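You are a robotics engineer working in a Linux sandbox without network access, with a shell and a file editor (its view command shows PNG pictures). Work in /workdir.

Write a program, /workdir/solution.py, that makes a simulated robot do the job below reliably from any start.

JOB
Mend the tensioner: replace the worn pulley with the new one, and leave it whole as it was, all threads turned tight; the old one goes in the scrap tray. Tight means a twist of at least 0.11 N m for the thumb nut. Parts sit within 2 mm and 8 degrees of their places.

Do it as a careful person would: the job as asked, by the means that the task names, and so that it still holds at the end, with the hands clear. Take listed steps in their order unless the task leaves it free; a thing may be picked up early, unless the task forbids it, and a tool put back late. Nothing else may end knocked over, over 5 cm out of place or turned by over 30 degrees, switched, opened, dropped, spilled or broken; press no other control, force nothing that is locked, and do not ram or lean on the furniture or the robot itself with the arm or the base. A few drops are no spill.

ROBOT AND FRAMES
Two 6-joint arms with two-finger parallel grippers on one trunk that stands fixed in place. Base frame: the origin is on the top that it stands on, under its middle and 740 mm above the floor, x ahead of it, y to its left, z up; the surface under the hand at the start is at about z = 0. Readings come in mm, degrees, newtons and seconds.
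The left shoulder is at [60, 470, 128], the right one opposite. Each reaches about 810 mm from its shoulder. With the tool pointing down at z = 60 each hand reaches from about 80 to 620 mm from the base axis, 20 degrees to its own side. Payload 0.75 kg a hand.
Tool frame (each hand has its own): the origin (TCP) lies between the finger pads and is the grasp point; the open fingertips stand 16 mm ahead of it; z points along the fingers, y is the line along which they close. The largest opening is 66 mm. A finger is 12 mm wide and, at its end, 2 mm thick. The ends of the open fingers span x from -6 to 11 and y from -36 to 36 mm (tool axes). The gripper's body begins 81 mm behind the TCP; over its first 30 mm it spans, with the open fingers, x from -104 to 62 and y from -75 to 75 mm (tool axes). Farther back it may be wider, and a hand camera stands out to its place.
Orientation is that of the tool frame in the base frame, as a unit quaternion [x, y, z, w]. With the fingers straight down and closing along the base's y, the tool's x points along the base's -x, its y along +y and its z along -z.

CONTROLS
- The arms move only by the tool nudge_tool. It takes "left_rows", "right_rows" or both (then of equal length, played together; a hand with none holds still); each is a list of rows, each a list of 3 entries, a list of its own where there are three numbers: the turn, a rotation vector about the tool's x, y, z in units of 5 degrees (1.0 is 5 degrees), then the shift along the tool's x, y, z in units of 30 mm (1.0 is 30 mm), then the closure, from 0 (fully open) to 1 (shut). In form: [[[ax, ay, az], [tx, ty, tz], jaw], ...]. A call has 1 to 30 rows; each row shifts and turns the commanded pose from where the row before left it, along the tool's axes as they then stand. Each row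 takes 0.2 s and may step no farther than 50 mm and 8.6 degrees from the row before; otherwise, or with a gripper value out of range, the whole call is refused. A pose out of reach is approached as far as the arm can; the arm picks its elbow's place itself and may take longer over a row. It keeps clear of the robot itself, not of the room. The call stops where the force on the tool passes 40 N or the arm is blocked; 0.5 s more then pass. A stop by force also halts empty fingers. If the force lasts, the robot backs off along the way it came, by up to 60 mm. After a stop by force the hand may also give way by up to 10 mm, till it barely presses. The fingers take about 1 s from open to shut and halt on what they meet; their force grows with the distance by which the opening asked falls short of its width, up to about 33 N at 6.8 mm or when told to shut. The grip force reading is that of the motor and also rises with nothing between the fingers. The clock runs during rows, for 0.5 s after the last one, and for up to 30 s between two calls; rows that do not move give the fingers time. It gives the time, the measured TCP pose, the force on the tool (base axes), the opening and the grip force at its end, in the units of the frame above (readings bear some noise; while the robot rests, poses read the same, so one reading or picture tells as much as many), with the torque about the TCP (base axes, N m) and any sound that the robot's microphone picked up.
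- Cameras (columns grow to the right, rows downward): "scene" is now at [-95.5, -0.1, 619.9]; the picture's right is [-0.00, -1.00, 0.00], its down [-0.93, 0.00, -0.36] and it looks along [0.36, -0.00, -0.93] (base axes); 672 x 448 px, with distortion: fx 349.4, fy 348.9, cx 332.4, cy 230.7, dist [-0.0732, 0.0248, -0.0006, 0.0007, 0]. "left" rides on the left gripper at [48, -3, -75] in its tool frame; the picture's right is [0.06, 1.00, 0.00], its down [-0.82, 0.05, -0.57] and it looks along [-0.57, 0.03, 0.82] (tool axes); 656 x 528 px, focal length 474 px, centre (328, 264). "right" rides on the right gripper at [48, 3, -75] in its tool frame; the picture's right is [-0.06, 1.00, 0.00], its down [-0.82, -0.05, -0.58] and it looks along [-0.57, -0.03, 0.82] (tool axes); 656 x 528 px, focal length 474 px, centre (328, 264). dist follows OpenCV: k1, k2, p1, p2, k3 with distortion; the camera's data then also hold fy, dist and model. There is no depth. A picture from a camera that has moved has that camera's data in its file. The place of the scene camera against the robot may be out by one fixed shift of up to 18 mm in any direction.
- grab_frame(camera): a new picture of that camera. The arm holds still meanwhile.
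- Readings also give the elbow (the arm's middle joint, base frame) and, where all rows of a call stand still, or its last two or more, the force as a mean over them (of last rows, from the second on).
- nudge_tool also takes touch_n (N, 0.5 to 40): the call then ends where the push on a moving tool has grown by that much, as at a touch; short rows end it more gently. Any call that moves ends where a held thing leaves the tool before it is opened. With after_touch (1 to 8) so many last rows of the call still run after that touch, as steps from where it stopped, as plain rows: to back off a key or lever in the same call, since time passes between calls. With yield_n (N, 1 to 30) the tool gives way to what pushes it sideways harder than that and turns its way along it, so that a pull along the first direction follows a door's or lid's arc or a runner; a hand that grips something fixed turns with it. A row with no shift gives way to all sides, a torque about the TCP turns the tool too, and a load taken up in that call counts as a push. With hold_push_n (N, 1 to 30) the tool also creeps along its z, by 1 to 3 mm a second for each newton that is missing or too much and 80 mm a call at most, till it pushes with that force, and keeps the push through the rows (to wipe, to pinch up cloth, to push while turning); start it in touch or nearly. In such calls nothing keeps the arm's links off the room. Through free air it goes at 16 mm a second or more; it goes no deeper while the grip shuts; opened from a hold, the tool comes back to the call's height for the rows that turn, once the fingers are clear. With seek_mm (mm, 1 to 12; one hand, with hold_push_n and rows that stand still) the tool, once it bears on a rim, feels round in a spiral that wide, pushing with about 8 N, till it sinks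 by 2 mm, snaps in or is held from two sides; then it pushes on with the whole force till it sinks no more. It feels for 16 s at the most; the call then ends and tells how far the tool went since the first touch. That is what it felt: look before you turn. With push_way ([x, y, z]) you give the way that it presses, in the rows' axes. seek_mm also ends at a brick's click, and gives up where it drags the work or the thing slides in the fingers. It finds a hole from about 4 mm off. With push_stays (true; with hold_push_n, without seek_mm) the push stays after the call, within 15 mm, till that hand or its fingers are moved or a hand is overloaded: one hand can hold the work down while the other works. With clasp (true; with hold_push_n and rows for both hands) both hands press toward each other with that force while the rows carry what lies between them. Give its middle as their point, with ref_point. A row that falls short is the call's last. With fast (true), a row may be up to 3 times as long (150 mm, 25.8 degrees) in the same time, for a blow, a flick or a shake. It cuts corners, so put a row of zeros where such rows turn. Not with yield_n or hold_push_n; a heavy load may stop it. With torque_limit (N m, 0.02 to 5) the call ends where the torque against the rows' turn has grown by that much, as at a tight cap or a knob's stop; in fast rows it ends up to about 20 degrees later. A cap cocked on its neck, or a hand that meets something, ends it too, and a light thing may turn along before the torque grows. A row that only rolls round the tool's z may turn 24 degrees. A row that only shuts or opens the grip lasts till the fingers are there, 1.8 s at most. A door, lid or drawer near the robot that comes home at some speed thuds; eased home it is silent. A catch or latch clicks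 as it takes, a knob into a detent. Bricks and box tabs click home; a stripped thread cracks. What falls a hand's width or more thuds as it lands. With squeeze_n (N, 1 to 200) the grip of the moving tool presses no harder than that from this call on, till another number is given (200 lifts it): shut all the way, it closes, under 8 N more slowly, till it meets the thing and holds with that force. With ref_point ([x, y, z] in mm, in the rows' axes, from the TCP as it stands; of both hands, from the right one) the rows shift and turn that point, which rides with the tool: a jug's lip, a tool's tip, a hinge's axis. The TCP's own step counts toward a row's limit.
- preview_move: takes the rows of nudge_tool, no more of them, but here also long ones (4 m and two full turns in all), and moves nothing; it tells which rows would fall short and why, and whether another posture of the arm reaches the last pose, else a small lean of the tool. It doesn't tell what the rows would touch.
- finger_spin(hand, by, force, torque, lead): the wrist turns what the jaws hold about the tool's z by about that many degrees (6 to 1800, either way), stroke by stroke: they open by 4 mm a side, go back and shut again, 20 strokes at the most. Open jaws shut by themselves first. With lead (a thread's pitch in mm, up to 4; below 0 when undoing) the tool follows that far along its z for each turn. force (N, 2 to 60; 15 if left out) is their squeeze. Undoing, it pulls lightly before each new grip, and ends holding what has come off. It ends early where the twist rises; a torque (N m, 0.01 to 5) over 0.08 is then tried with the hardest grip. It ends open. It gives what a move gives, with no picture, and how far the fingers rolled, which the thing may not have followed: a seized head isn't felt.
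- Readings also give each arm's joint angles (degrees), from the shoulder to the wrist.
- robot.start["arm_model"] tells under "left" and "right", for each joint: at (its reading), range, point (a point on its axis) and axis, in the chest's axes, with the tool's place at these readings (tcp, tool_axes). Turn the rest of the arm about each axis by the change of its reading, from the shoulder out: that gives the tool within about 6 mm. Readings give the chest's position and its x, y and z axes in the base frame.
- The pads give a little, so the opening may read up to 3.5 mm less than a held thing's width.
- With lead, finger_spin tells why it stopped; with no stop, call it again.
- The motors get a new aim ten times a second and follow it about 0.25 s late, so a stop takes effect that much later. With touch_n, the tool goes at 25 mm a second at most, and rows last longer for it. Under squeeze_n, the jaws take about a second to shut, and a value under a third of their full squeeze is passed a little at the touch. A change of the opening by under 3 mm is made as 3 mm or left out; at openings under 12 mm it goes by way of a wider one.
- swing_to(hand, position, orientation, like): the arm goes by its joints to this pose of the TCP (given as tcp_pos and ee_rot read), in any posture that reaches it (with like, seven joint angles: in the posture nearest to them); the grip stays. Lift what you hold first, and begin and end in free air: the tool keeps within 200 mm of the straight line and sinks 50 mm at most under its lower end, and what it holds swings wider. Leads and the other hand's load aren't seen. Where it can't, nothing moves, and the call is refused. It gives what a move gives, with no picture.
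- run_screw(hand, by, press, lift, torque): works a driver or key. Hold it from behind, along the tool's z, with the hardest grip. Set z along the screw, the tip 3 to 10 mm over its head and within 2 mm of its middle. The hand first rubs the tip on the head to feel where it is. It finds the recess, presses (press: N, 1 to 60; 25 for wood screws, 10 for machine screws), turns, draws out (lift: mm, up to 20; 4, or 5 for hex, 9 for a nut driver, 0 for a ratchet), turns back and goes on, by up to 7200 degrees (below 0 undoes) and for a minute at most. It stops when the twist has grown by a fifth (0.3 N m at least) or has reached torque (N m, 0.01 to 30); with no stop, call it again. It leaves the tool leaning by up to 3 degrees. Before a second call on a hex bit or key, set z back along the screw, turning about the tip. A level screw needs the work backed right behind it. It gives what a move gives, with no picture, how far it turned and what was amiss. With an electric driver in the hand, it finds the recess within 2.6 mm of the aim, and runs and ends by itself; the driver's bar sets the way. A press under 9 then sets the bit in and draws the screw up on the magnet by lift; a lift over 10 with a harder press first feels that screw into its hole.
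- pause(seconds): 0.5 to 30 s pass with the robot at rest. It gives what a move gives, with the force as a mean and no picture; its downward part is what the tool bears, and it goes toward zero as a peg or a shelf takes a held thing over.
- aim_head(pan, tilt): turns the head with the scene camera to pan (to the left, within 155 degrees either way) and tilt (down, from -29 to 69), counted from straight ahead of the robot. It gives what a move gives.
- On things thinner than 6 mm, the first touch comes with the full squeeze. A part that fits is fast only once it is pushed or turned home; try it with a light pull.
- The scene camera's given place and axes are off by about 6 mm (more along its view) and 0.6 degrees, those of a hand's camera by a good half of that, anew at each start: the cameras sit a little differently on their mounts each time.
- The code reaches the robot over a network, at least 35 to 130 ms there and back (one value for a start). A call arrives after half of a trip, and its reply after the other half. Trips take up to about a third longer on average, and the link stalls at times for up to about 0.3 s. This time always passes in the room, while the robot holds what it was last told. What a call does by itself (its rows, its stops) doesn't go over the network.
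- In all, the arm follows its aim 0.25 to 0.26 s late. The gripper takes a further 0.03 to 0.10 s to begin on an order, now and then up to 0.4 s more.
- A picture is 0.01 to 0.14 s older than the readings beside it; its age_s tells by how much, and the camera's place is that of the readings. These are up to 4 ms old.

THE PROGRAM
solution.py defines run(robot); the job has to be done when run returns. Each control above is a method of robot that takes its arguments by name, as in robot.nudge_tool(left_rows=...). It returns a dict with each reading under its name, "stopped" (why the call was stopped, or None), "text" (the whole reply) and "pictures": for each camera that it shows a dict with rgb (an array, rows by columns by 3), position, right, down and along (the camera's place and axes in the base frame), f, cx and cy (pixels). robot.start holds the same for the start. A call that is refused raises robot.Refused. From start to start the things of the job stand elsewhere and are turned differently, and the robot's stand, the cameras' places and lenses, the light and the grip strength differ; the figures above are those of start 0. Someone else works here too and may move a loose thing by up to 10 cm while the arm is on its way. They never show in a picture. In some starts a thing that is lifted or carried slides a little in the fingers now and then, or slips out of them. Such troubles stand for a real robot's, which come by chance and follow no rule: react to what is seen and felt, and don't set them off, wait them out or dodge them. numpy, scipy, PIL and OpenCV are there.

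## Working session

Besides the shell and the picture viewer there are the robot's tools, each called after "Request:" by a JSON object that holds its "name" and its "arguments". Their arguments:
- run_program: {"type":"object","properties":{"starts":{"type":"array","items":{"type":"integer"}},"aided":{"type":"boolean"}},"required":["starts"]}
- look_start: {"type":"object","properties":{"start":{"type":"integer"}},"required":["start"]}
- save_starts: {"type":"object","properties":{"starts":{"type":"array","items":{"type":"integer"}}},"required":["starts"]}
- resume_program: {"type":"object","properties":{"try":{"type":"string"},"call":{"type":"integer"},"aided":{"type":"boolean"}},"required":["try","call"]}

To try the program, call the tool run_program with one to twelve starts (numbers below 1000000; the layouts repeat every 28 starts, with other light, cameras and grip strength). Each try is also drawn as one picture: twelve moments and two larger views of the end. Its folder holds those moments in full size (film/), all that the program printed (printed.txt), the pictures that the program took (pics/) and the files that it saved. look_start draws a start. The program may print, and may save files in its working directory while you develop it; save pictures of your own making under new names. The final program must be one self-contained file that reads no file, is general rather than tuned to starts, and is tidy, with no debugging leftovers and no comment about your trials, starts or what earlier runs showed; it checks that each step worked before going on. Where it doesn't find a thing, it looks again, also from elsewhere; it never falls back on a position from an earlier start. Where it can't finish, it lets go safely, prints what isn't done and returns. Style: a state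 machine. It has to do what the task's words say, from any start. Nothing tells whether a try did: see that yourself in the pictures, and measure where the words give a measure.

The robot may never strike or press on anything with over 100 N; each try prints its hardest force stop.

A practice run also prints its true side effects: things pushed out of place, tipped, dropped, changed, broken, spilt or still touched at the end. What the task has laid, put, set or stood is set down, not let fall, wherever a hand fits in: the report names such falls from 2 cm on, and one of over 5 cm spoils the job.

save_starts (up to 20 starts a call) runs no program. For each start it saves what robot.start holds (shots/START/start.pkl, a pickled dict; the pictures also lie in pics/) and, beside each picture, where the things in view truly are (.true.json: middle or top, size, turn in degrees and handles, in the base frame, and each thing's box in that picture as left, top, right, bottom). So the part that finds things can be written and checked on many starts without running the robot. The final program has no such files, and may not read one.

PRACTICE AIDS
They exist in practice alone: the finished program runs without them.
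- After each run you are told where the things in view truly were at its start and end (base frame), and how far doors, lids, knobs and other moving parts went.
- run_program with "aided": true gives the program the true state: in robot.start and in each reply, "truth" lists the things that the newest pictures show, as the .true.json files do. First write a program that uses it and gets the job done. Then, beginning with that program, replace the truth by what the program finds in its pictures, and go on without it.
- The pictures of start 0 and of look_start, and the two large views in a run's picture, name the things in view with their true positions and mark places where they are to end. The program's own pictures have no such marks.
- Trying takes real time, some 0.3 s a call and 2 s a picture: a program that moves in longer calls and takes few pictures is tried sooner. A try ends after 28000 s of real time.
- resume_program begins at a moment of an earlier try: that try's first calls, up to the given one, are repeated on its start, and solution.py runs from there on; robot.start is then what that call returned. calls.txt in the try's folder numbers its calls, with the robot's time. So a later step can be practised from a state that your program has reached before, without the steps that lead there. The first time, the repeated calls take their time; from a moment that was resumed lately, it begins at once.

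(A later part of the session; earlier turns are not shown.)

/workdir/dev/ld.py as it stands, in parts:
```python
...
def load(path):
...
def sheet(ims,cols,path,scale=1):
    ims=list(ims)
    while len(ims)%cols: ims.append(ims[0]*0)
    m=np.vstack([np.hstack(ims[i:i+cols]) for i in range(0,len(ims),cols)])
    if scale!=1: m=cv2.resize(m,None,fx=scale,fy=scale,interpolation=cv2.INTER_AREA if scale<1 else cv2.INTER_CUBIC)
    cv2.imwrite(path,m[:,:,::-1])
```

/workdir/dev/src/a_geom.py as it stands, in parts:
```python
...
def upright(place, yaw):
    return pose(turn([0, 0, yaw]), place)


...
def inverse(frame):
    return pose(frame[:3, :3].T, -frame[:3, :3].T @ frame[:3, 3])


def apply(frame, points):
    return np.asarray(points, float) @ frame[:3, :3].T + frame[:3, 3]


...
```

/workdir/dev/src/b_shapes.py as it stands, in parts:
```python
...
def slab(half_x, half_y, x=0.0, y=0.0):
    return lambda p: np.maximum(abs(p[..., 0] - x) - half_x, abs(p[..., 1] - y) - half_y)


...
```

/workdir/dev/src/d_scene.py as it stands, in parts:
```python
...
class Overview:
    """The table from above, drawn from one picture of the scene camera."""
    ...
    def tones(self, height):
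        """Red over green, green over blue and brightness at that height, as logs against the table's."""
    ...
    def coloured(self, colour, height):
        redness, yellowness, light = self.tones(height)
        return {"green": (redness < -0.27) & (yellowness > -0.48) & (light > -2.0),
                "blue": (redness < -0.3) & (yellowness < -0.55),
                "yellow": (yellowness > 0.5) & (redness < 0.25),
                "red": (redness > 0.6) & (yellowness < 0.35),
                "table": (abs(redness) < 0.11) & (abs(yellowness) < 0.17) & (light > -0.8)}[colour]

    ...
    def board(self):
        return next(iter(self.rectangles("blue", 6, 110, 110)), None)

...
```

```bash
cd /workdir/dev; cat src/c_view.py src/d_scene.py
```

```text
# ------------------------------------------------------------ hand camera

def sample(image, spots):
    flat = spots.reshape(len(spots), -1, 2).astype(np.float32)
    values = cv2.remap(image, flat, None, cv2.INTER_LINEAR, borderMode=cv2.BORDER_REPLICATE)
    return values.reshape(spots.shape[:-1] + image.shape[2:])


def finger_outline(opening, side):
    """Corners of a finger's outline, in the frame of the fingertips' middle."""
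    corners = np.array([[14.9, 16.15, -32], [8.66, 1.43, 0], [8.66, -0.1, 0],
                        [-1.34, -0.1, 0], [-19.5, 5.02, -50]])
    corners[:, 1] = side * (corners[:, 1] + opening / 2)
    return corners


def finger_shape(opening):
    points, tangents = [], []
    for side in (-1, 1):
        corners = finger_outline(opening, side)
        for index, along in ((0, np.linspace(0.25, 0.97, 24)), (1, np.linspace(0.35, 0.65, 2)),
                             (2, np.linspace(0.12, 0.88, 10)), (3, np.linspace(0.04, 1, 24))):
            step = corners[index + 1] - corners[index]
            points += [corners[index] + part * step for part in along]
            tangents += [-side * step / length(step)] * len(along)
    shape = Shape(opening, 0)
    shape.points, shape.tangents = np.array(points), -np.array(tangents)
    shape.weights, shape.sides = np.tile(DARK, (len(points), 1)), np.zeros(len(points))
    return shape


class View:
    """One picture of a hand camera, with the hand pose that it is held to be taken from."""

    def __init__(self, picture, hand_pose, mount, opening=None):
        self.rgb = picture["rgb"].astype(np.float32)
        self.focal = picture["f"]
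        self.centre = np.array([picture["cx"], picture["cy"]]) - 0.5
        self.frame, self.mount = hand_pose, mount
        self.sharp = cv2.GaussianBlur(self.rgb, (0, 0), 0.7)
        self.free = np.zeros(self.rgb.shape[:2], np.float32)
        self.free[4:-4, 4:-4] = 1
        if opening is not None:
            self.mask_fingers(opening)

    def mask_fingers(self, opening):
        for side in (-1, 1):
            corners = finger_outline(opening, side)
            corners[0] += 0.3 * (corners[1] - corners[0])
            corners[4] += 0.3 * (corners[4] - corners[3])
            corners = np.r_[corners, corners[[4, 0]] + [0, side * 150, 0]]
            outline = [self.project(apply(self.frame, corners)).round().astype(np.int32)]
            cv2.fillPoly(self.free, outline, 0)
            cv2.polylines(self.free, outline, True, 0, 7)

    @property
    def camera(self):
        return self.frame @ self.mount

    def project(self, points):
        local = apply(inverse(self.camera), points)
        return local[..., :2] / np.maximum(local[..., 2:], 1.0) * self.focal + self.centre

    def spots_and_normals(self, points, tangents):
        spots = self.project(points)
        along = self.project(points + 0.05 * tangents) - spots
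        along /= np.linalg.norm(along, axis=-1, keepdims=True) + 1e-9
        return spots, np.stack([-along[..., 1], along[..., 0]], -1)

    def hidden(self, points, bodies, own=None):
        result = np.zeros(len(points), bool)
        for body in bodies:
            into = inverse(body.frame)
            local, eye = apply(into, points), apply(into, self.camera[:3, 3])
            margin = -0.4 if body is own else 0.7
            for distance, bottom, top in body.shape.prisms:
                levels = np.linspace(bottom, top, 2 + int((top - bottom) / 5))[:, None]
                part = (levels - local[:, 2]) / (eye[2] - local[:, 2] + 1e-9)
                crossing = local + part[..., None] * (eye - local)
                result |= ((part > 0.004) & (part < 1) & (distance(crossing) < margin)).any(0)
        return result

    def facing(self, body, others):
        """Indices of the edge samples that no part hides."""
        shape = body.shape
        toward = apply(inverse(body.frame), self.camera[:3, 3]) - shape.points
        wall = toward[:, 0] * shape.tangents[:, 1] - toward[:, 1] * shape.tangents[:, 0]
        bodies = [body] + [other for other in others if other is not body]
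        hidden = self.hidden(apply(body.frame, shape.points), bodies, body)
        return np.flatnonzero((shape.sides * wall >= 0) & ~hidden)

    def find_edges(self, body, others, span):
        """Looks for each edge sample along its normal, up to span pixels to each side."""
        shape, index = body.shape, self.facing(body, others)
        spots, normals = self.spots_and_normals(apply(body.frame, shape.points[index]),
                                                shape.tangents[index] @ body.frame[:3, :3].T)
        seen = sample(self.free, spots) > 0.99 if len(index) else np.zeros(0, bool)
        index, spots, normals = index[seen], spots[seen], normals[seen]
        if not len(index):
            return index, spots, normals, np.zeros(0)
        steps = np.arange(-span - 1.5, span + 1.6, 0.5)
        line = spots[:, None] + steps[:, None] * normals[:, None]
        across = normals[:, None, ::-1] * [1, -1]
        profile = sum(sample(self.sharp, line + k * across) for k in (-1.2, 0, 1.2)) / 3
        drop = profile[:, :-4] - profile[:, 4:]
        weights = shape.weights[index]
        strength = np.where(weights.any(1)[:, None], np.einsum("nkc,nc->nk", drop, weights),
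                            np.linalg.norm(drop, axis=2) / np.sqrt(3))
        before, here, after = strength[:, :-2], strength[:, 1:-1], strength[:, 2:]
        steps = steps[3:-3]
        peaks = np.where((here >= before) & (here > after) & (here > 3), here, 0)
        best = (np.arange(len(index)), (peaks * np.exp(-(steps / span) ** 2)).argmax(1))
        bend = np.minimum(before[best] - 2 * here[best] + after[best], -1e-6)
        offset = steps[best[1]] + 0.5 * np.clip((before[best] - after[best]) / (2 * bend), -1, 1)
        trust = peaks[best] ** 2 / (peaks[best] ** 2 + 8.0 ** 2)
        return index, spots + offset[:, None] * normals, normals, trust

    def support(self, body, others=()):
        """Share of the body's visible edge samples that the picture bears out, and their count."""
        index, spots, normals, trust = self.find_edges(body, others, 3)
        if not len(index):
            return 0.0, 0
        miss = ((self.project(apply(body.frame, body.shape.points[index])) - spots) * normals).sum(1)
        return float(np.mean((abs(miss) < 1.3) & (trust > 0.2))), len(index)

    def fit(self, bodies, loose, others=(), spans=(7, 4, 2.5)):
        """Moves what is loose until the bodies' edges lie on those of the picture.

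        loose maps bodies, or this view for the hand, to the spread of their present
        pose (three shifts, three turns).  Returns the spread that is left for each.
        """
        movers = list(loose)
        starts = [mover.frame for mover in movers]
        prior = 1 / np.maximum(np.concatenate([loose[mover] for mover in movers]), 1e-3) ** 2
        twists = np.zeros(len(prior))
        for span in spans:
            found = [self.find_edges(body, [*bodies, *others], span) for body in bodies]
            for scale in (span / 2, span / 3, span / 4):
                normal, pull = np.diag(prior), prior * twists
                for body, (index, spots, normals, trust) in zip(bodies, found):
                    points = apply(body.frame, body.shape.points[index])
                    miss = ((self.project(points) - spots) * normals).sum(1)
                    slope = self.slope(points, normals)
                    rows = np.zeros((len(index), len(prior)))
                    for k, mover in enumerate(movers):
                        if mover is body or mover is self:
                            lever = np.radians(np.cross(points - mover.frame[:3, 3], slope))
                            rows[:, 6 * k:6 * k + 6] = np.c_[slope, lever] * (1 if mover is body else -1)
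                    weight = trust / (1 + (miss / scale) ** 2) ** 2
                    normal = normal + rows.T @ (rows * weight[:, None])
                    pull = pull + rows.T @ (weight * miss)
                twists = twists - np.linalg.solve(normal, pull)
                for mover, start, twist in zip(movers, starts, twists.reshape(-1, 6)):
                    mover.frame = nudged(start, twist)
        return dict(zip(movers, np.sqrt(np.diag(np.linalg.inv(normal))).reshape(-1, 6)))

    def slope(self, points, normals):
        """Pixels along the normals for each mm that the points move."""
        local = apply(inverse(self.camera), points)
        depthwise = -(normals * local[:, :2]).sum(1) / local[:, 2]
        return np.c_[normals, depthwise] * (self.focal / local[:, 2:]) @ self.camera[:3, :3].T

    def match(self, bodies, moves, blur, others=()):
        """How well the bodies' edges fit the picture after each of the rigid moves."""
        image = cv2.GaussianBlur(self.rgb, (0, 0), blur)
        moves, total, count = np.asarray(moves), 0.0, 0
        for body in bodies:
            shape, index = body.shape, self.facing(body, [*bodies, *others])
            index = index[::1 + len(index) // 130]
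            if not len(index):
                continue
            frames = moves @ body.frame
            rotations = frames[:, :3, :3].transpose(0, 2, 1)
            spots, normals = self.spots_and_normals(shape.points[index] @ rotations + frames[:, None, :3, 3],
                                                    shape.tangents[index] @ rotations)
            inner, outer = spots - 1.3 * blur * normals, spots + 1.3 * blur * normals
            drop = sample(image, inner) - sample(image, outer)
            weights = shape.weights[index]
            strength = np.where(weights.any(1), (drop * weights).sum(-1), np.linalg.norm(drop, axis=-1) / 3)
            seen = sample(self.free, inner) * sample(self.free, outer)
            total = total + (np.tanh(strength / 20) * seen).sum(1)
            count += len(index)
        return total / max(count, 1) + np.zeros(len(moves))

    def search(self, bodies, reach, yaws=(0,), lifts=(0,), step=2.5, others=()):
        """The rigid move of the bodies, within reach sideways, that fits the picture best."""
        middle = shift(*bodies[0].frame[:3, 3])
        offsets = np.arange(-round(reach / step), round(reach / step) + 1) * step
        slides = np.array([shift(x, y) for x in offsets for y in offsets if np.hypot(x, y) <= reach + step / 2])
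        blur = max(1.0, 0.45 * step * self.focal / length(middle[:3, 3] - self.camera[:3, 3]))
        best = (-np.inf, None)
        for lift in lifts:
            for yaw in yaws:
                moves = slides @ (middle @ upright((0, 0, lift), yaw) @ inverse(middle))
                scores = self.match(bodies, moves, blur, others)
                if scores.max() > best[0]:
                    best = (scores.max(), moves[scores.argmax()])
        return best[1]


# ----------------------------------------------------------- scene camera

class Overview:
    """The table from above, drawn from one picture of the scene camera."""

    CELL = 2.0
    CORNER = np.array([-80.0, -480.0])
    CELLS = (260, 480)

    def __init__(self, picture):
        self.picture = picture
        self.grid = self.CORNER + self.CELL * np.indices(self.CELLS).transpose(1, 2, 0)
        self.rgb = cv2.GaussianBlur(picture["rgb"].astype(np.float32), (0, 0), 0.7)
        self.table = np.zeros(3)
        middle = slab(120, 330, 120, 0)(self.grid) < 0
        self.table = np.nanmedian(self.tones(0)[:, middle], axis=1)

    def tones(self, height):
        """Red over green, green over blue and brightness at that height, as logs against the table's."""
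        picture = self.picture
        axes = np.c_[picture["right"], picture["down"], picture["along"]]
        local = (np.dstack([self.grid, np.full(self.CELLS, height)]) - picture["position"]) @ axes
        ray = local[..., :2] / local[..., 2:]
        square = (ray ** 2).sum(-1, keepdims=True)
        k1, k2 = picture.get("dist", (0, 0))[:2]
        spots = (ray * (1 + k1 * square + k2 * square ** 2) * [picture["f"], picture.get("fy", picture["f"])]
                 + [picture["cx"], picture["cy"]] - 0.5)
        logs = np.log(sample(self.rgb, spots) + 6)
        logs[((spots < 0) | (spots > self.rgb.shape[1::-1])).any(-1)] = np.nan
        red, green, blue = logs.transpose(2, 0, 1)
        return np.array([red - green, green - blue, (red + green) / 2]) - self.table[:, None, None]

    def coloured(self, colour, height):
        redness, yellowness, light = self.tones(height)
        return {"green": (redness < -0.27) & (yellowness > -0.48) & (light > -2.0),
                "blue": (redness < -0.3) & (yellowness < -0.55),
                "yellow": (yellowness > 0.5) & (redness < 0.25),
                "red": (redness > 0.6) & (yellowness < 0.35),
                "table": (abs(redness) < 0.11) & (abs(yellowness) < 0.17) & (light > -0.8)}[colour]

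    def patches(self, mask, least, bridge=1):
        """The points of each connected patch of at least that area, largest first."""
        mask = cv2.morphologyEx(mask.astype(np.uint8), cv2.MORPH_OPEN, np.ones((3, 3)))
        count, labels = cv2.connectedComponents(cv2.dilate(mask, np.ones((bridge, bridge))))
        found = [self.grid[(labels == label) & (mask > 0)] for label in range(1, count)]
        return sorted((points for points in found if len(points) * self.CELL ** 2 >= least), key=len, reverse=True)

    def rectangles(self, colour, height, long, short):
        """Poses of the patches of that colour and about that size, nearest first."""
        found = []
        for points in self.patches(self.coloured(colour, height), 0.2 * long * short, 5):
            middle, size, yaw = cv2.minAreaRect(points.astype(np.float32))
            if 0.82 < max(size) / long < 1.25 and 0.8 < min(size) / short < 1.35:
                found.append(upright((*middle, 0), yaw if size[0] > size[1] else yaw + 90))
        return sorted(found, key=lambda frame: frame[0, 3])

    def tensioner(self):
        """Its pose, with x toward the red pulley."""
        red = self.grid[self.coloured("red", 46)]
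        for frame in self.rectangles("green", 16, 170, 84):
            local = apply(inverse(frame), np.c_[red, np.zeros(len(red))])
            local = local[slab(80, 40)(local) < 0]
            if len(local) > 60 and abs(local[:, 0].mean()) > 20:
                return frame if local[:, 0].mean() > 0 else frame @ upright((0, 0, 0), 180)
        return None

    def board(self):
        return next(iter(self.rectangles("blue", 6, 110, 110)), None)

    def tray(self):
        return next(iter(self.rectangles("yellow", 16, 130, 100)), None)

    def clearance(self):
        """For each cell, the distance to the nearest thing that is not bare table."""
        taken = cv2.morphologyEx((~self.coloured("table", 0)).astype(np.uint8), cv2.MORPH_OPEN, np.ones((3, 3)))
        taken[[0, -1]] = taken[:, [0, -1]] = 1
        return cv2.distanceTransform(1 - taken, cv2.DIST_L2, 5) * self.CELL
```

```bash
cd /workdir/dev; cat vlib.py ld.py base0.py t_scene.py
```

```text
import glob,os
for f in sorted(glob.glob(os.path.dirname(os.path.abspath(__file__))+'/src/*.py')): exec(compile(open(f).read(),f,'exec'))
from ld import load,sheet
def pic(v): return dict(rgb=v['rgb'],f=473.8,cx=328.,cy=264.)
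NOM={'left':pose(turn(np.degrees([-0.49,-0.4611,1.4597])),[48.3,-3.9,-90.5]),'right':pose(turn(np.degrees([-0.4687,-0.4977,1.5747])),[47.4,2.8,-90.1])}
def draw(view,bodies,others=(),s=1,crop=None,txt=''):
    im=(255*(view.rgb/255)**.75).astype(np.uint8);im=cv2.resize(im,None,fx=s,fy=s,interpolation=cv2.INTER_CUBIC)
    for b in bodies:
        i,u,n,t=view.find_edges(b,[*bodies,*others],3);p=view.project(apply(b.frame,b.shape.points[i]))
        ok=(abs(((p-u)*n).sum(1))<1.3)&(t>.2)
        for x,o in zip(p,ok): cv2.circle(im,tuple(((x+.5)*s*16-8).round().astype(int).tolist()),20,(0,255,0) if o else (255,0,255),-1,cv2.LINE_AA,4)
    if crop: im=im[crop[2]*s:crop[3]*s,crop[0]*s:crop[1]*s].copy()
    return cv2.putText(im,txt,(5,im.shape[0]-8),0,.7,(255,255,0),2)
def calib(S):
    K=NOM[S[0]['h']];out=[]
    for v in S:
        w=View(pic(v),np.eye(4),K);b=Body('f',finger_shape(v['open']),np.eye(4))
        w.frame=inverse(w.search([b],10,lifts=np.arange(-9,10,1.5),step=1));w.fit([b],{w:[3,3,3,.3,.3,.3]});out.append(np.r_[twist_between(np.eye(4),w.frame),w.support(b)])
    out=np.array(out);return nudged(np.eye(4),np.median(out,0)[:6])@K,out
import pickle,numpy as np,cv2
from scipy.spatial.transform import Rotation as Rot
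np.set_printoptions(precision=2,suppress=True,linewidth=200)
def TT(R=np.eye(3),p=(0,0,0)):
    T=np.eye(4);T[:3,:3]=R;T[:3,3]=p;return T
def load(path):
    L=pickle.load(open(path,'rb'));out=[];r=None
    for e in L:
        n,k,x=e[:3]
        if 't' in x: r=x
        if n=='grab_frame' and k['camera']!='scene':
            h=k['camera'];p=x['pictures'][h]
            C=TT(Rot.from_matrix(np.c_[p['right'],p['down'],p['along']]).as_matrix(),p['position'])
            out.append(dict(rgb=p['rgb'],C=C,T=TT(Rot.from_quat(r[h+'_ee_rot']).as_matrix(),r[h+'_tcp_pos']),q=np.array(r[h+'_joint angles'])[[0,1,3,4,5,6]],open=r[h+'_opening'],h=h,truth=x.get('truth')))
    return out
def sheet(ims,cols,path,scale=1):
    ims=list(ims)
    while len(ims)%cols: ims.append(ims[0]*0)
    m=np.vstack([np.hstack(ims[i:i+cols]) for i in range(0,len(ims),cols)])
    if scale!=1: m=cv2.resize(m,None,fx=scale,fy=scale,interpolation=cv2.INTER_AREA if scale<1 else cv2.INTER_CUBIC)
    cv2.imwrite(path,m[:,:,::-1])
import numpy as np, pickle, time
from scipy.spatial.transform import Rotation as Rot
np.set_printoptions(precision=2,suppress=True,linewidth=200)
LOG=[]
def TT(R=np.eye(3),p=(0,0,0)):
    T=np.eye(4);T[:3,:3]=R;T[:3,3]=p;return T
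def rv2m(v): return Rot.from_rotvec(v).as_matrix()
def m2rv(R): return Rot.from_matrix(R).as_rotvec()
def down(yaw): return rv2m([0,0,np.radians(yaw)])@np.diag([-1.,1,-1])
class Arm:
    def __init__(s,robot,h):
        s.robot=robot;s.h=h;m=robot.start['arm_model'][h]
        s.idx=[0,1,3,4,5,6]
        s.ax=np.array(m['axis'])[s.idx];s.ax/=np.linalg.norm(s.ax,axis=1)[:,None]
        s.pt=np.array(m['point'])[s.idx]+[0,0,128];s.at=np.array(m['at'])[s.idx]
        s.T0=TT(Rot.from_matrix(np.array(m['tool_axes']).T).as_matrix(),np.array(m['tcp'])+[0,0,128])
        s.take(robot.start);s.cmd=s.T.copy();s.jaw=0
    def take(s,r):
        s.r=r;s.T=TT(Rot.from_quat(r[s.h+'_ee_rot']).as_matrix(),r[s.h+'_tcp_pos'])
        s.qr=np.array(r[s.h+'_joint angles'])[s.idx];s.q=s.ik(s.T,s.qr)
    def fk(s,q,jac=False):
        R=np.eye(3);t=np.zeros(3);A=[];P=[]
        for a,p,d in zip(s.ax,s.pt,np.radians(q-s.at)):
            A.append(R@a);P.append(R@p+t)
            Q=rv2m(a*d);t=t+R@(p-Q@p);R=R@Q
        T=TT(R,t)@s.T0
        if not jac: return T
        A=np.array(A);return T,np.vstack([np.cross(A,T[:3,3]-P).T,A.T])*np.pi/180
    def ik(s,T,q=None):
        q=(s.q if q is None else q).copy()
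        for i in range(40):
            F,J=s.fk(q,True);e=np.r_[T[:3,3]-F[:3,3],m2rv(T[:3,:3]@F[:3,:3].T)]
            d=np.linalg.solve(J,e);q+=d*min(1,20/max(abs(d).max(),1e-9))
            if abs(d).max()<1e-3:break
        return q
    def call(s,name,**k):
        x=getattr(s.robot,name)(**k);LOG.append((name,k,x,s.h,s.cmd.copy()))
        if 't' in x and name!='preview_move': s.take(x)
        if x.get('stopped'): print('STOP',x['stopped'])
        return x
    def rows(s,Ts,step=30,ang=8):
        out=[];A=s.cmd
        for B in Ts:
            rv=m2rv(A[:3,:3].T@B[:3,:3]);d=B[:3,3]-A[:3,3];R=A[:3,:3]
            n=int(max(1,np.ceil(np.linalg.norm(d)/step),np.ceil(np.degrees(np.linalg.norm(rv))/ang)))
            for i in range(n):
                out.append([(np.degrees(rv)/n/5).tolist(),(R.T@d/n/30).tolist(),s.jaw]);R=R@rv2m(rv/n)
            A=B
        return out
    def go(s,*Ts,step=30,ang=8,**k):
        rows=s.rows(Ts,step,ang);s.cmd=Ts[-1].copy()
        for i in range(0,len(rows),30): x=s.call('nudge_tool',**{s.h+'_rows':rows[i:i+30]},**k)
        return x
    def pic(s,cam=None): return s.call('grab_frame',camera=cam or s.h)
from vlib import *
import pickle,json,glob
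S=[(s,pickle.load(open(f'../shots/{s}/start.pkl','rb'))['pictures']['scene'],json.load(open(f'../shots/{s}/pics/000_scene.true.json'))['things']) for s in range(40)]
for f in sorted(glob.glob('../runs/006*/log.pkl')):
    x=[e[2] for e in pickle.load(open(f,'rb')) if e[0]=='grab_frame' and e[1]['camera']=='scene'][0];S.append((f[12:19],x['pictures']['scene'],x['truth']))
ims=[];E=[]
for s,p,t in S:
    T={x['name']:x for x in t};o=Overview(p);r=[]
    for n,f,per in (('tensioner arm',o.tensioner(),360),('spare part board',o.board(),90),('scrap tray',o.tray(),180)):
        if f is None or n not in T: print(s,n,f is None);r+=[np.nan]*3;continue
        r+=[*(f[:2,3]-T[n].get('centre',T[n].get('top'))[:2]),wrap(bearing(f[:,0])-T[n]['yaw'],per)]
    E.append(r)
    im=np.dstack([np.clip(o.clearance()*3,0,255)]*3)
    for c,k in (('green',(0,160,0)),('blue',(0,0,255)),('yellow',(255,255,0)),('red',(255,0,0))): im[o.coloured(c,0)]=k
    ims.append(im[::-1,::-1].astype(np.uint8))
print(np.nanmean(E,0),np.nanstd(E,0),np.nanmax(np.abs(E),0))
sheet(ims[-20:],5,'/tmp/a.png',.7)
```

View /workdir/start0/pics/000_scene.png

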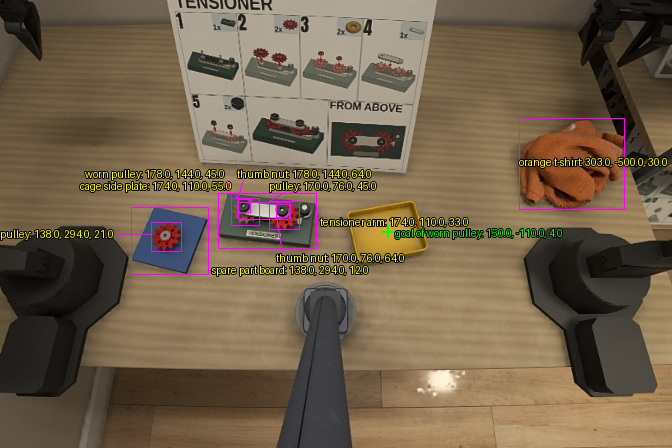

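```bash
cd /workdir/dev; rm -f D.pkl D2.pkl; cat > /tmp/a.py <<'E'
import sys;sys.path.insert(0,'/workdir/dev')
from vlib import *
import pickle,json
S=load('/workdir/runs/006_start2/log.pkl');print(len(S),[(v['h'],v['T'][:3,3].round(),v['open']) for v in S])
sheet([v['rgb'] for v in S[-6:]],3,'/tmp/a.png',.8)
print(json.dumps(S[-1]['truth'])[:3000])
st=pickle.load(open('/workdir/shots/0/start.pkl','rb'));print(st.keys());print(st['arm_model']['left']);print(st['text'][:1500])
E
python3 /tmp/a.py
```

```text
16 [('left', array([291., 429., 220.]), 19.4), ('left', array([291., 429., 220.]), 39.2), ('left', array([291., 429., 220.]), 65.9), ('right', array([ 292., -429.,  222.]), 19.8), ('right', array([ 292., -429.,  221.]), 40.0), ('right', array([ 292., -429.,  221.]), 65.9), ('left', array([126.,  98., 151.]), 65.9), ('left', array([138.,  79., 113.]), 65.9), ('left', array([128.,  68., 122.]), 65.9), ('left', array([130.,  48., 122.]), 65.9), ('left', array([ 87., 257., 102.]), 65.9), ('left', array([ 91., 249.,  77.]), 65.9), ('right', array([175., -28., 151.]), 65.9), ('right', array([163.,  -8., 115.]), 65.9), ('right', array([148., -16., 109.]), 65.9), ('right', array([131.,  -9., 116.]), 65.9)]
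[{"name": "tensioner arm", "centre": [151.0, 34.0, 33.0], "size": [170.0, 84.0, 66.0], "yaw": -55.0, "tilt": 0, "foot_top_z": [0.0, 66.0]}, {"name": "pulley", "centre": [97.0, 238.0, 21.0], "size": [54.0, 54.0, 8.0], "yaw": -103.0, "tilt": 0, "foot_top_z": [17.0, 25.0]}, {"name": "pulley", "centre": [171.0, 7.0, 45.0], "size": [54.0, 54.0, 8.0], "yaw": -55.0, "tilt": 0, "foot_top_z": [41.0, 49.0]}, {"name": "bearing cover", "centre": [132.0, 62.0, 51.0], "size": [20.0, 20.0, 4.0], "yaw": -55.0, "tilt": 0, "foot_top_z": [49.0, 53.0]}, {"name": "cage side plate", "centre": [151.0, 34.0, 55.0], "size": [92.0, 24.0, 4.0], "yaw": -55.0, "tilt": 0, "foot_top_z": [53.0, 57.0]}, {"name": "thumb nut", "centre": [132.0, 62.0, 64.0], "size": [22.0, 21.0, 13.0], "yaw": -55.0, "tilt": 0, "foot_top_z": [57.0, 70.0]}, {"name": "thumb nut", "centre": [171.0, 7.0, 64.0], "size": [22.0, 21.0, 13.0], "yaw": -55.0, "tilt": 0, "foot_top_z": [57.0, 70.0]}, {"name": "worn pulley", "centre": [132.0, 62.0, 45.0], "size": [54.0, 54.0, 8.0], "yaw": -55.0, "tilt": 0, "foot_top_z": [41.0, 49.0]}, {"name": "scrap tray", "top": [106.0, -156.0, 4.0], "size": [124.0, 94.0], "yaw": -74.0}, {"name": "scrap tray", "centre": [106.0, -156.0, 13.0], "size": [130.0, 100.0, 25.0], "yaw": -74.0, "tilt": 0, "foot_top_z": [0.0, 25.0]}, {"name": "tensioner leaflet", "centre": [388.0, 35.0, 133.0], "size": [420.0, 193.0, 265.0], "yaw": -95.0, "tilt": 0, "foot_top_z": [0.0, 265.0]}, {"name": "spare part board", "centre": [97.0, 238.0, 12.0], "size": [110.0, 110.0, 23.0], "yaw": -103.0, "tilt": 0, "foot_top_z": [0.0, 23.0]}]
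dict_keys(['stopped', 'text', 't', 'left_tcp_pos', 'left_ee_rot', 'left_force', 'left_moment', 'left_opening', 'left_gripper_force', 'left_joint angles', 'left_elbow', 'right_tcp_pos', 'right_ee_rot', 'right_force', 'right_moment', 'right_opening', 'right_gripper_force', 'right_joint angles', 'right_elbow', 'chest position', 'chest axes', 'head pan, tilt', 'pictures', 'arm_model'])
{'at': [1.68, -12.86, 0.01, 99.16, -0.05, 94.16, 1.62], 'range': [[-175.0, 175.0], [-104.0, 70.0], [0.0, 0.0], [2.0, 178.0], [-175.0, 175.0], [-105.0, 126.0], [-175.0, 175.0]], 'point': [[60.0, 470.0, -48.0], [60.0, 470.0, 0.0], [60.0, 470.0, 0.0], [51.3, 470.3, 305.8], [250.8, 464.4, 318.7], [350.5, 461.5, 325.1], [349.7, 461.6, 220.4]], 'axis': [[0.0, 0.0, -1.0], [0.0292, 0.9996, 0.0], [0.0, 0.0, 0.0], [0.0292, 0.9996, 0.0], [-0.9975, 0.0292, -0.0646], [0.0292, 0.9996, 0.0008], [0.0079, -0.001, 1.0]], 'slides': [False, False, False, False, False, False, False], 'tcp': [349.0, 461.7, 125.4], 'tool_axes': [[-1.0, 0.0001, 0.0071], [0.0001, 1.0, 0.001], [-0.0071, 0.001, -1.0]]}
t: 0.0
left_tcp_pos: [349.1, 461.7, 253.4]
left_ee_rot: [0.0, 1.0, 0.001, -0.003]
left_force: [-1.4, 0.2, -0.2]
left_moment: [0.02, -0.04, 0.03]
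left_opening: 66.1
left_gripper_force: 0.0
left_joint angles: [1.7, -12.9, 0.0, 99.2, 0.0, 94.2, 1.6]
left_elbow: [51.2, 470.1, 434.0]
right_tcp_pos: [395.4, -470.4, 204.0]
right_ee_rot: [0.001, 1.0, -0.002, -0.006]
right_force: [0.2, -0.3, -0.5]
right_moment: [0.05, 0.03, 0.04]
right_opening: 66.1
right_gripper_force: 0.0
right_joint angles: [0.0, -3.9, 0.0, 99.2, -0.2, 85.4, 0.1]
right_elbow: [99.0, -470.1, 431.0]
chest position: [0.1, -0.2, 128.1]
chest axes: [[1.0, 0.0, 0.0], [0.0, 1.0, 0.0], [0.0, 0.0, 1.0]]
head pan, tilt: [0.0, 68.8]
```

View /tmp/a.png

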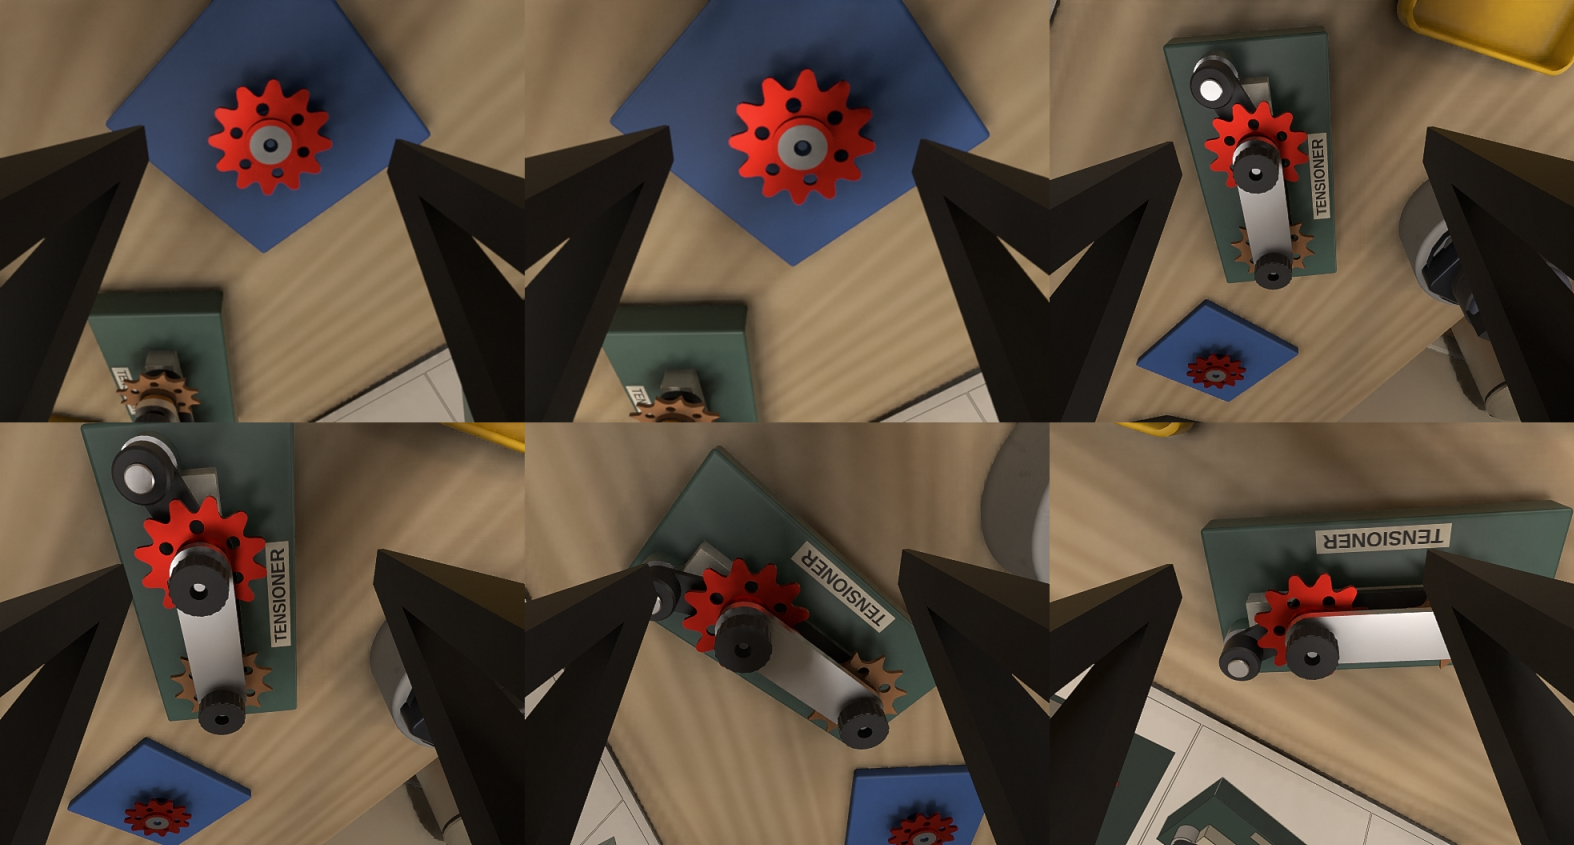

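```bash
cd /workdir/dev; cat > /tmp/a.py <<'E'
import sys;sys.path.insert(0,'/workdir/dev')
from vlib import *
import pickle,json,glob
S=[(s,pickle.load(open(f'../shots/{s}/start.pkl','rb'))['pictures']['scene'],json.load(open(f'../shots/{s}/pics/000_scene.true.json'))['things']) for s in range(40)]
for s,p,t in S[::2]:
    T={x['name']:x for x in t};o=Overview(p);b=o.board();d=b[:2,3]-T['spare part board']['centre'][:2]
    f=upright((*(np.array(T['tensioner arm']['centre'][:2])+d),0),T['tensioner arm']['yaw'])
    loc=apply(inverse(f),np.dstack([o.grid,np.zeros(o.CELLS)]))
    m=(slab(8,30,-70,0)(loc)<0)|(slab(8,12,70,-22)(loc)<0)
    tn=o.tones(22)
    L=T['tensioner leaflet'];f=upright((*L['centre'][:2],0),L['yaw']);loc=apply(inverse(f),np.dstack([o.grid,np.zeros(o.CELLS)]))
    t0=o.tones(0);ml=(slab(180,30,0,-40)(loc)<0);ml&=t0[2]>np.nanmedian(t0[2][ml])
    mt=(slab(100,330,100,0)(o.grid)<0)&o.coloured('table',0)
    print(s,np.percentile(tn[:,m],[20,50,80],axis=1).T.ravel(),'leaf',np.nanmedian(t0[:,ml],1),'tab',o.table,np.std(t0[:,mt],1))
sheet([p['rgb'] for s,p,t in S[:16]],4,'/tmp/a.png',.6)
E
python3 /tmp/a.py
```

```text
Traceback (most recent call last):
  File "/tmp/a.py", line 11, in <module>
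    L=T['tensioner leaflet'];f=upright((*L['centre'][:2],0),L['yaw']);loc=apply(inverse(f),np.dstack([o.grid,np.zeros(o.CELLS)]))
      ~^^^^^^^^^^^^^^^^^^^^^
KeyError: 'tensioner leaflet'
```

View /tmp/a.png

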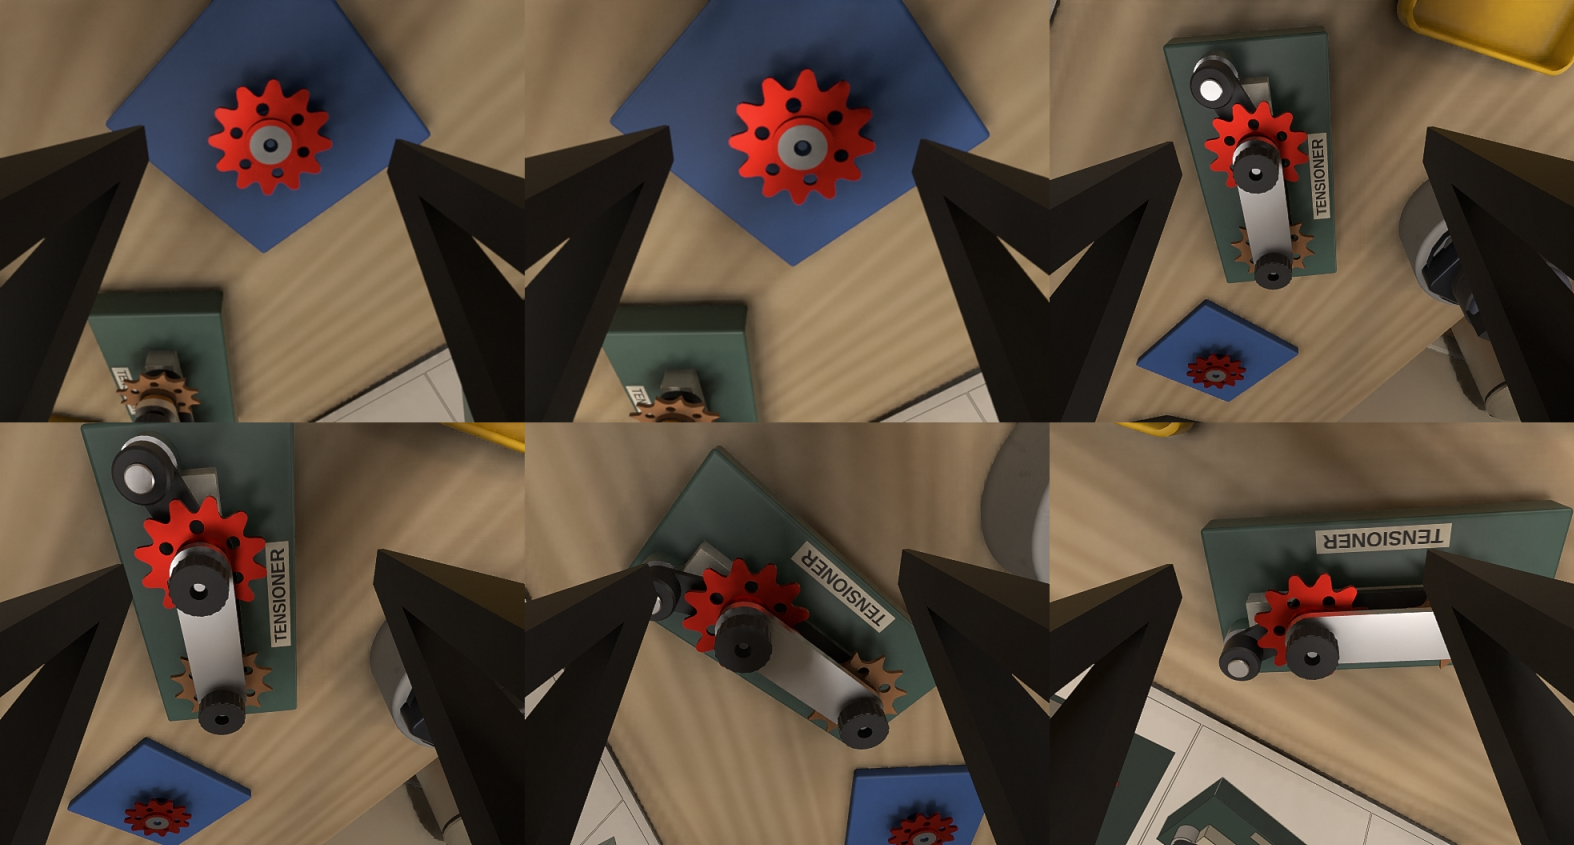

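```bash
cd /workdir/dev; sed -i '/L=T\[/d; s/ml=(slab(180,30,0,-40)(loc)<0)/ml=(slab(30,100,390,0)(o.grid)<0)/' /tmp/a.py; python3 /tmp/a.py
```

```text
0 [-0.32 -0.3  -0.26 -0.17 -0.15 -0.14 -0.48 -0.46 -0.42] leaf [-0.09 -0.17  0.19] tab [0.15 0.28 4.95] [0.01 0.03 0.1 ]
2 [-0.29 -0.28 -0.27 -0.18 -0.18 -0.17 -0.39 -0.33 -0.26] leaf [-0.11 -0.18  0.18] tab [0.17 0.26 4.7 ] [0.02 0.03 0.13]
4 [-0.29 -0.27 -0.23 -0.17 -0.16 -0.15 -0.37 -0.34 -0.29] leaf [-0.09 -0.17  0.13] tab [0.15 0.25 4.98] [0.02 0.03 0.12]
6 [-0.3  -0.28 -0.27 -0.14 -0.14 -0.13 -0.52 -0.48 -0.41] leaf [-0.11 -0.2   0.1 ] tab [0.16 0.3  5.14] [0.02 0.03 0.13]
8 [-0.32 -0.31 -0.26 -0.16 -0.15 -0.14 -0.49 -0.47 -0.41] leaf [-0.09 -0.15  0.05] tab [0.19 0.27 4.84] [0.02 0.03 0.12]
10 [-0.31 -0.29 -0.26 -0.14 -0.13 -0.11 -0.61 -0.47 -0.38] leaf [-0.09 -0.16 -0.06] tab [0.1  0.22 5.11] [0.02 0.03 0.14]
12 [-0.3  -0.29 -0.27 -0.17 -0.16 -0.15 -0.46 -0.44 -0.39] leaf [-0.09 -0.15 -0.01] tab [0.11 0.2  4.94] [0.02 0.03 0.13]
14 [-0.31 -0.29 -0.27 -0.16 -0.15 -0.13 -0.51 -0.48 -0.41] leaf [-0.1  -0.19  0.34] tab [0.16 0.27 5.05] [0.02 0.03 0.11]
16 [-0.28 -0.27 -0.26 -0.16 -0.15 -0.15 -0.43 -0.4  -0.35] leaf [-0.08 -0.14 -0.13] tab [0.14 0.2  5.07] [0.02 0.03 0.12]
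18 [-0.31 -0.29 -0.25 -0.16 -0.15 -0.13 -0.47 -0.44 -0.39] leaf [-0.09 -0.16  0.07] tab [0.13 0.23 5.1 ] [0.02 0.03 0.14]
20 [-0.27 -0.27 -0.24 -0.16 -0.15 -0.14 -0.36 -0.33 -0.27] leaf [-0.09 -0.14 -0.13] tab [0.12 0.19 5.12] [0.02 0.04 0.14]
22 [-0.31 -0.3  -0.27 -0.13 -0.12 -0.11 -0.51 -0.47 -0.41] leaf [-0.09 -0.14 -0.33] tab [0.16 0.2  5.24] [0.01 0.03 0.1 ]
24 [-0.32 -0.29 -0.26 -0.15 -0.15 -0.12 -0.53 -0.47 -0.41] leaf [-0.13 -0.21 -0.38] tab [0.18 0.31 4.94] [0.02 0.03 0.13]
26 [-0.29 -0.27 -0.25 -0.17 -0.16 -0.15 -0.44 -0.4  -0.36] leaf [-0.08 -0.13 -0.46] tab [0.13 0.13 5.09] [0.02 0.04 0.13]
28 [-0.29 -0.26 -0.24 -0.16 -0.15 -0.13 -0.46 -0.43 -0.37] leaf [-0.09 -0.16  0.17] tab [0.19 0.24 5.03] [0.01 0.03 0.1 ]
30 [-0.29 -0.28 -0.28 -0.17 -0.16 -0.16 -0.4  -0.34 -0.27] leaf [-0.1  -0.16 -0.06] tab [0.11 0.18 5.08] [0.02 0.04 0.13]
32 [-0.3  -0.28 -0.25 -0.17 -0.16 -0.15 -0.38 -0.35 -0.3 ] leaf [-0.09 -0.17  0.12] tab [0.22 0.3  4.95] [0.02 0.03 0.12]
34 [-0.31 -0.29 -0.28 -0.15 -0.14 -0.13 -0.48 -0.44 -0.42] leaf [-0.09 -0.15 -0.32] tab [0.16 0.23 5.11] [0.01 0.03 0.11]
36 [-0.32 -0.28 -0.25 -0.15 -0.14 -0.11 -0.56 -0.52 -0.45] leaf [-0.12 -0.21  0.  ] tab [0.18 0.31 4.94] [0.02 0.03 0.13]
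38 [-0.32 -0.29 -0.24 -0.16 -0.15 -0.13 -0.43 -0.4  -0.35] leaf [-0.09 -0.16  0.03] tab [0.16 0.3  4.8 ] [0.02 0.03 0.13]
```

View /tmp/a.png

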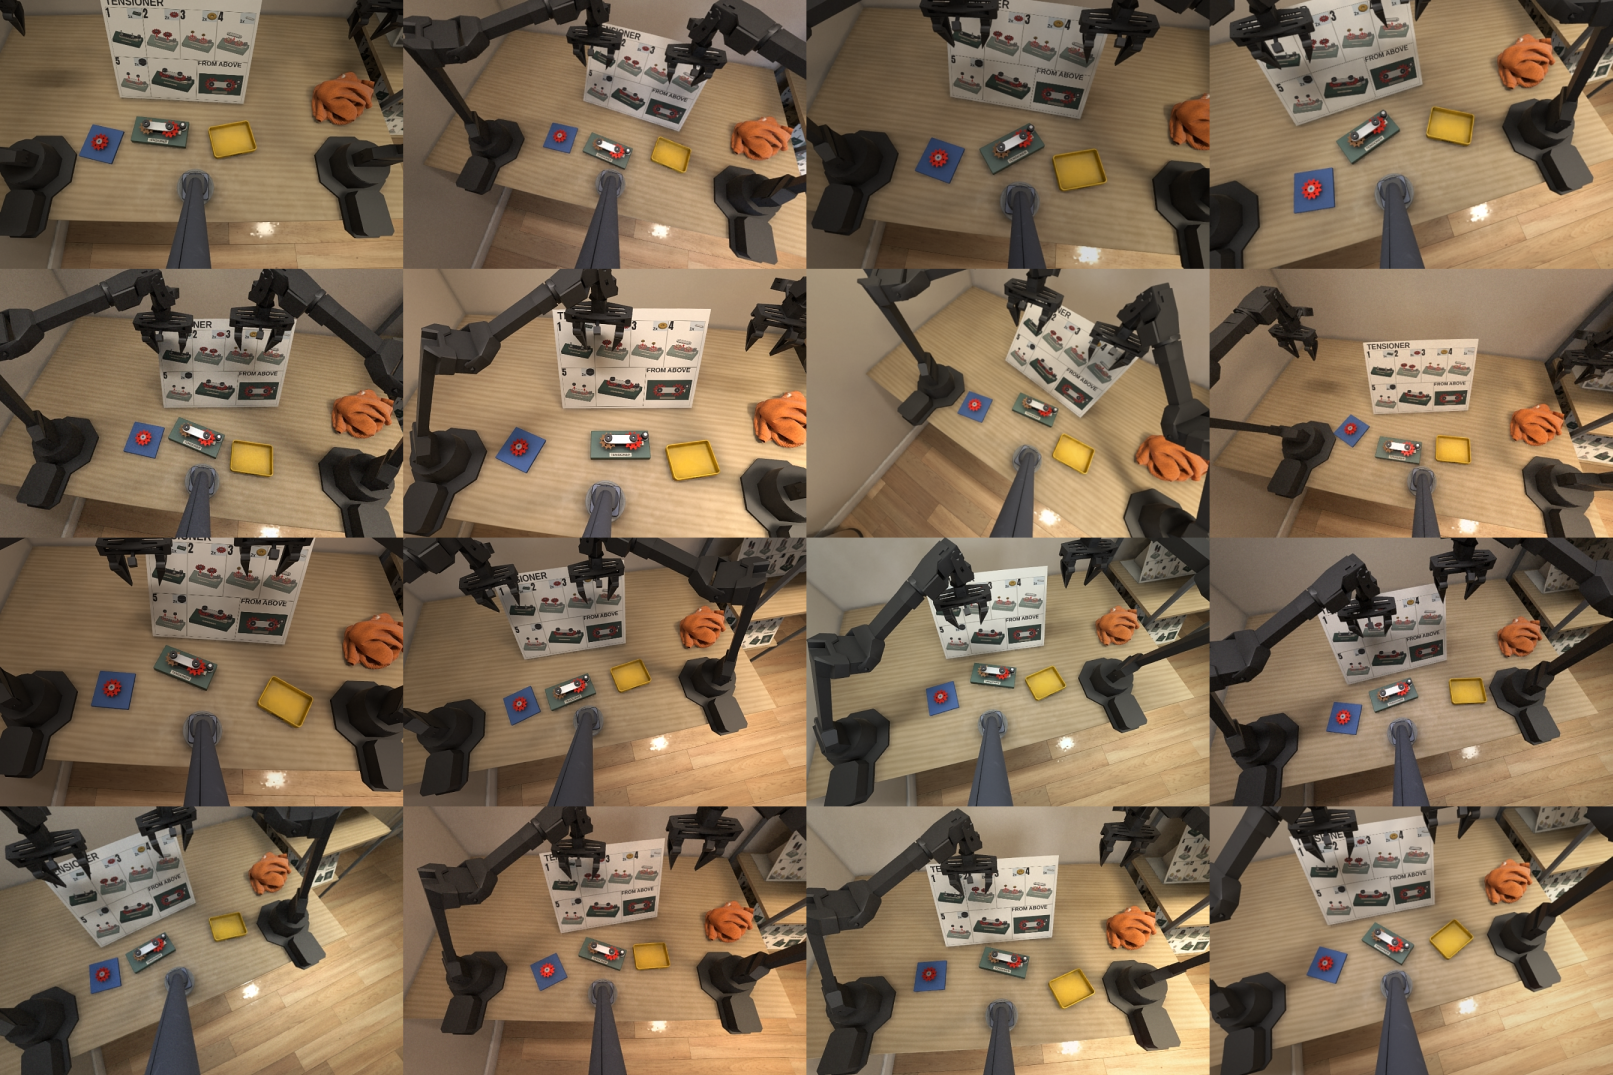

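```bash
cd /workdir/dev; python3 - <<'E'
s=open('src/d_scene.py').read()
s=s.replace('(redness < -0.27) & (yellowness > -0.48) & (light > -2.0)','(redness < -0.19) & (yellowness > -0.33)')
s=s.replace('(abs(redness) < 0.11) & (abs(yellowness) < 0.17) & (light > -0.8)','(abs(redness) < 0.09) & (abs(redness + yellowness) < 0.15) & (light > -0.8)')
open('src/d_scene.py','w').write(s)
E
python3 t_scene.py
```

```text
0 tensioner arm True
1 tensioner arm True
4 tensioner arm True
6 tensioner arm True
7 tensioner arm True
9 tensioner arm True
10 tensioner arm True
11 tensioner arm True
12 tensioner arm True
13 tensioner arm True
15 tensioner arm True
17 tensioner arm True
18 tensioner arm True
19 tensioner arm True
20 tensioner arm True
23 tensioner arm True
24 tensioner arm True
25 tensioner arm True
25 spare part board False
26 tensioner arm True
27 tensioner arm True
28 tensioner arm True
29 tensioner arm True
32 tensioner arm True
35 tensioner arm True
36 tensioner arm True
37 tensioner arm True
39 tensioner arm True
start15 tensioner arm True
start2/ tensioner arm True
start22 tensioner arm True
start25 tensioner arm True
start6/ tensioner arm True
start7/ tensioner arm True
[-0.93  1.68 -0.18 -1.1  -0.48 -0.11 -1.74 -0.1  -0.15] [10.54 10.    0.69 10.43 11.08  0.42 10.29 10.38  0.57] [18.34 17.28  1.09 23.76 27.86  1.2  25.86 18.31  1.24]
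```

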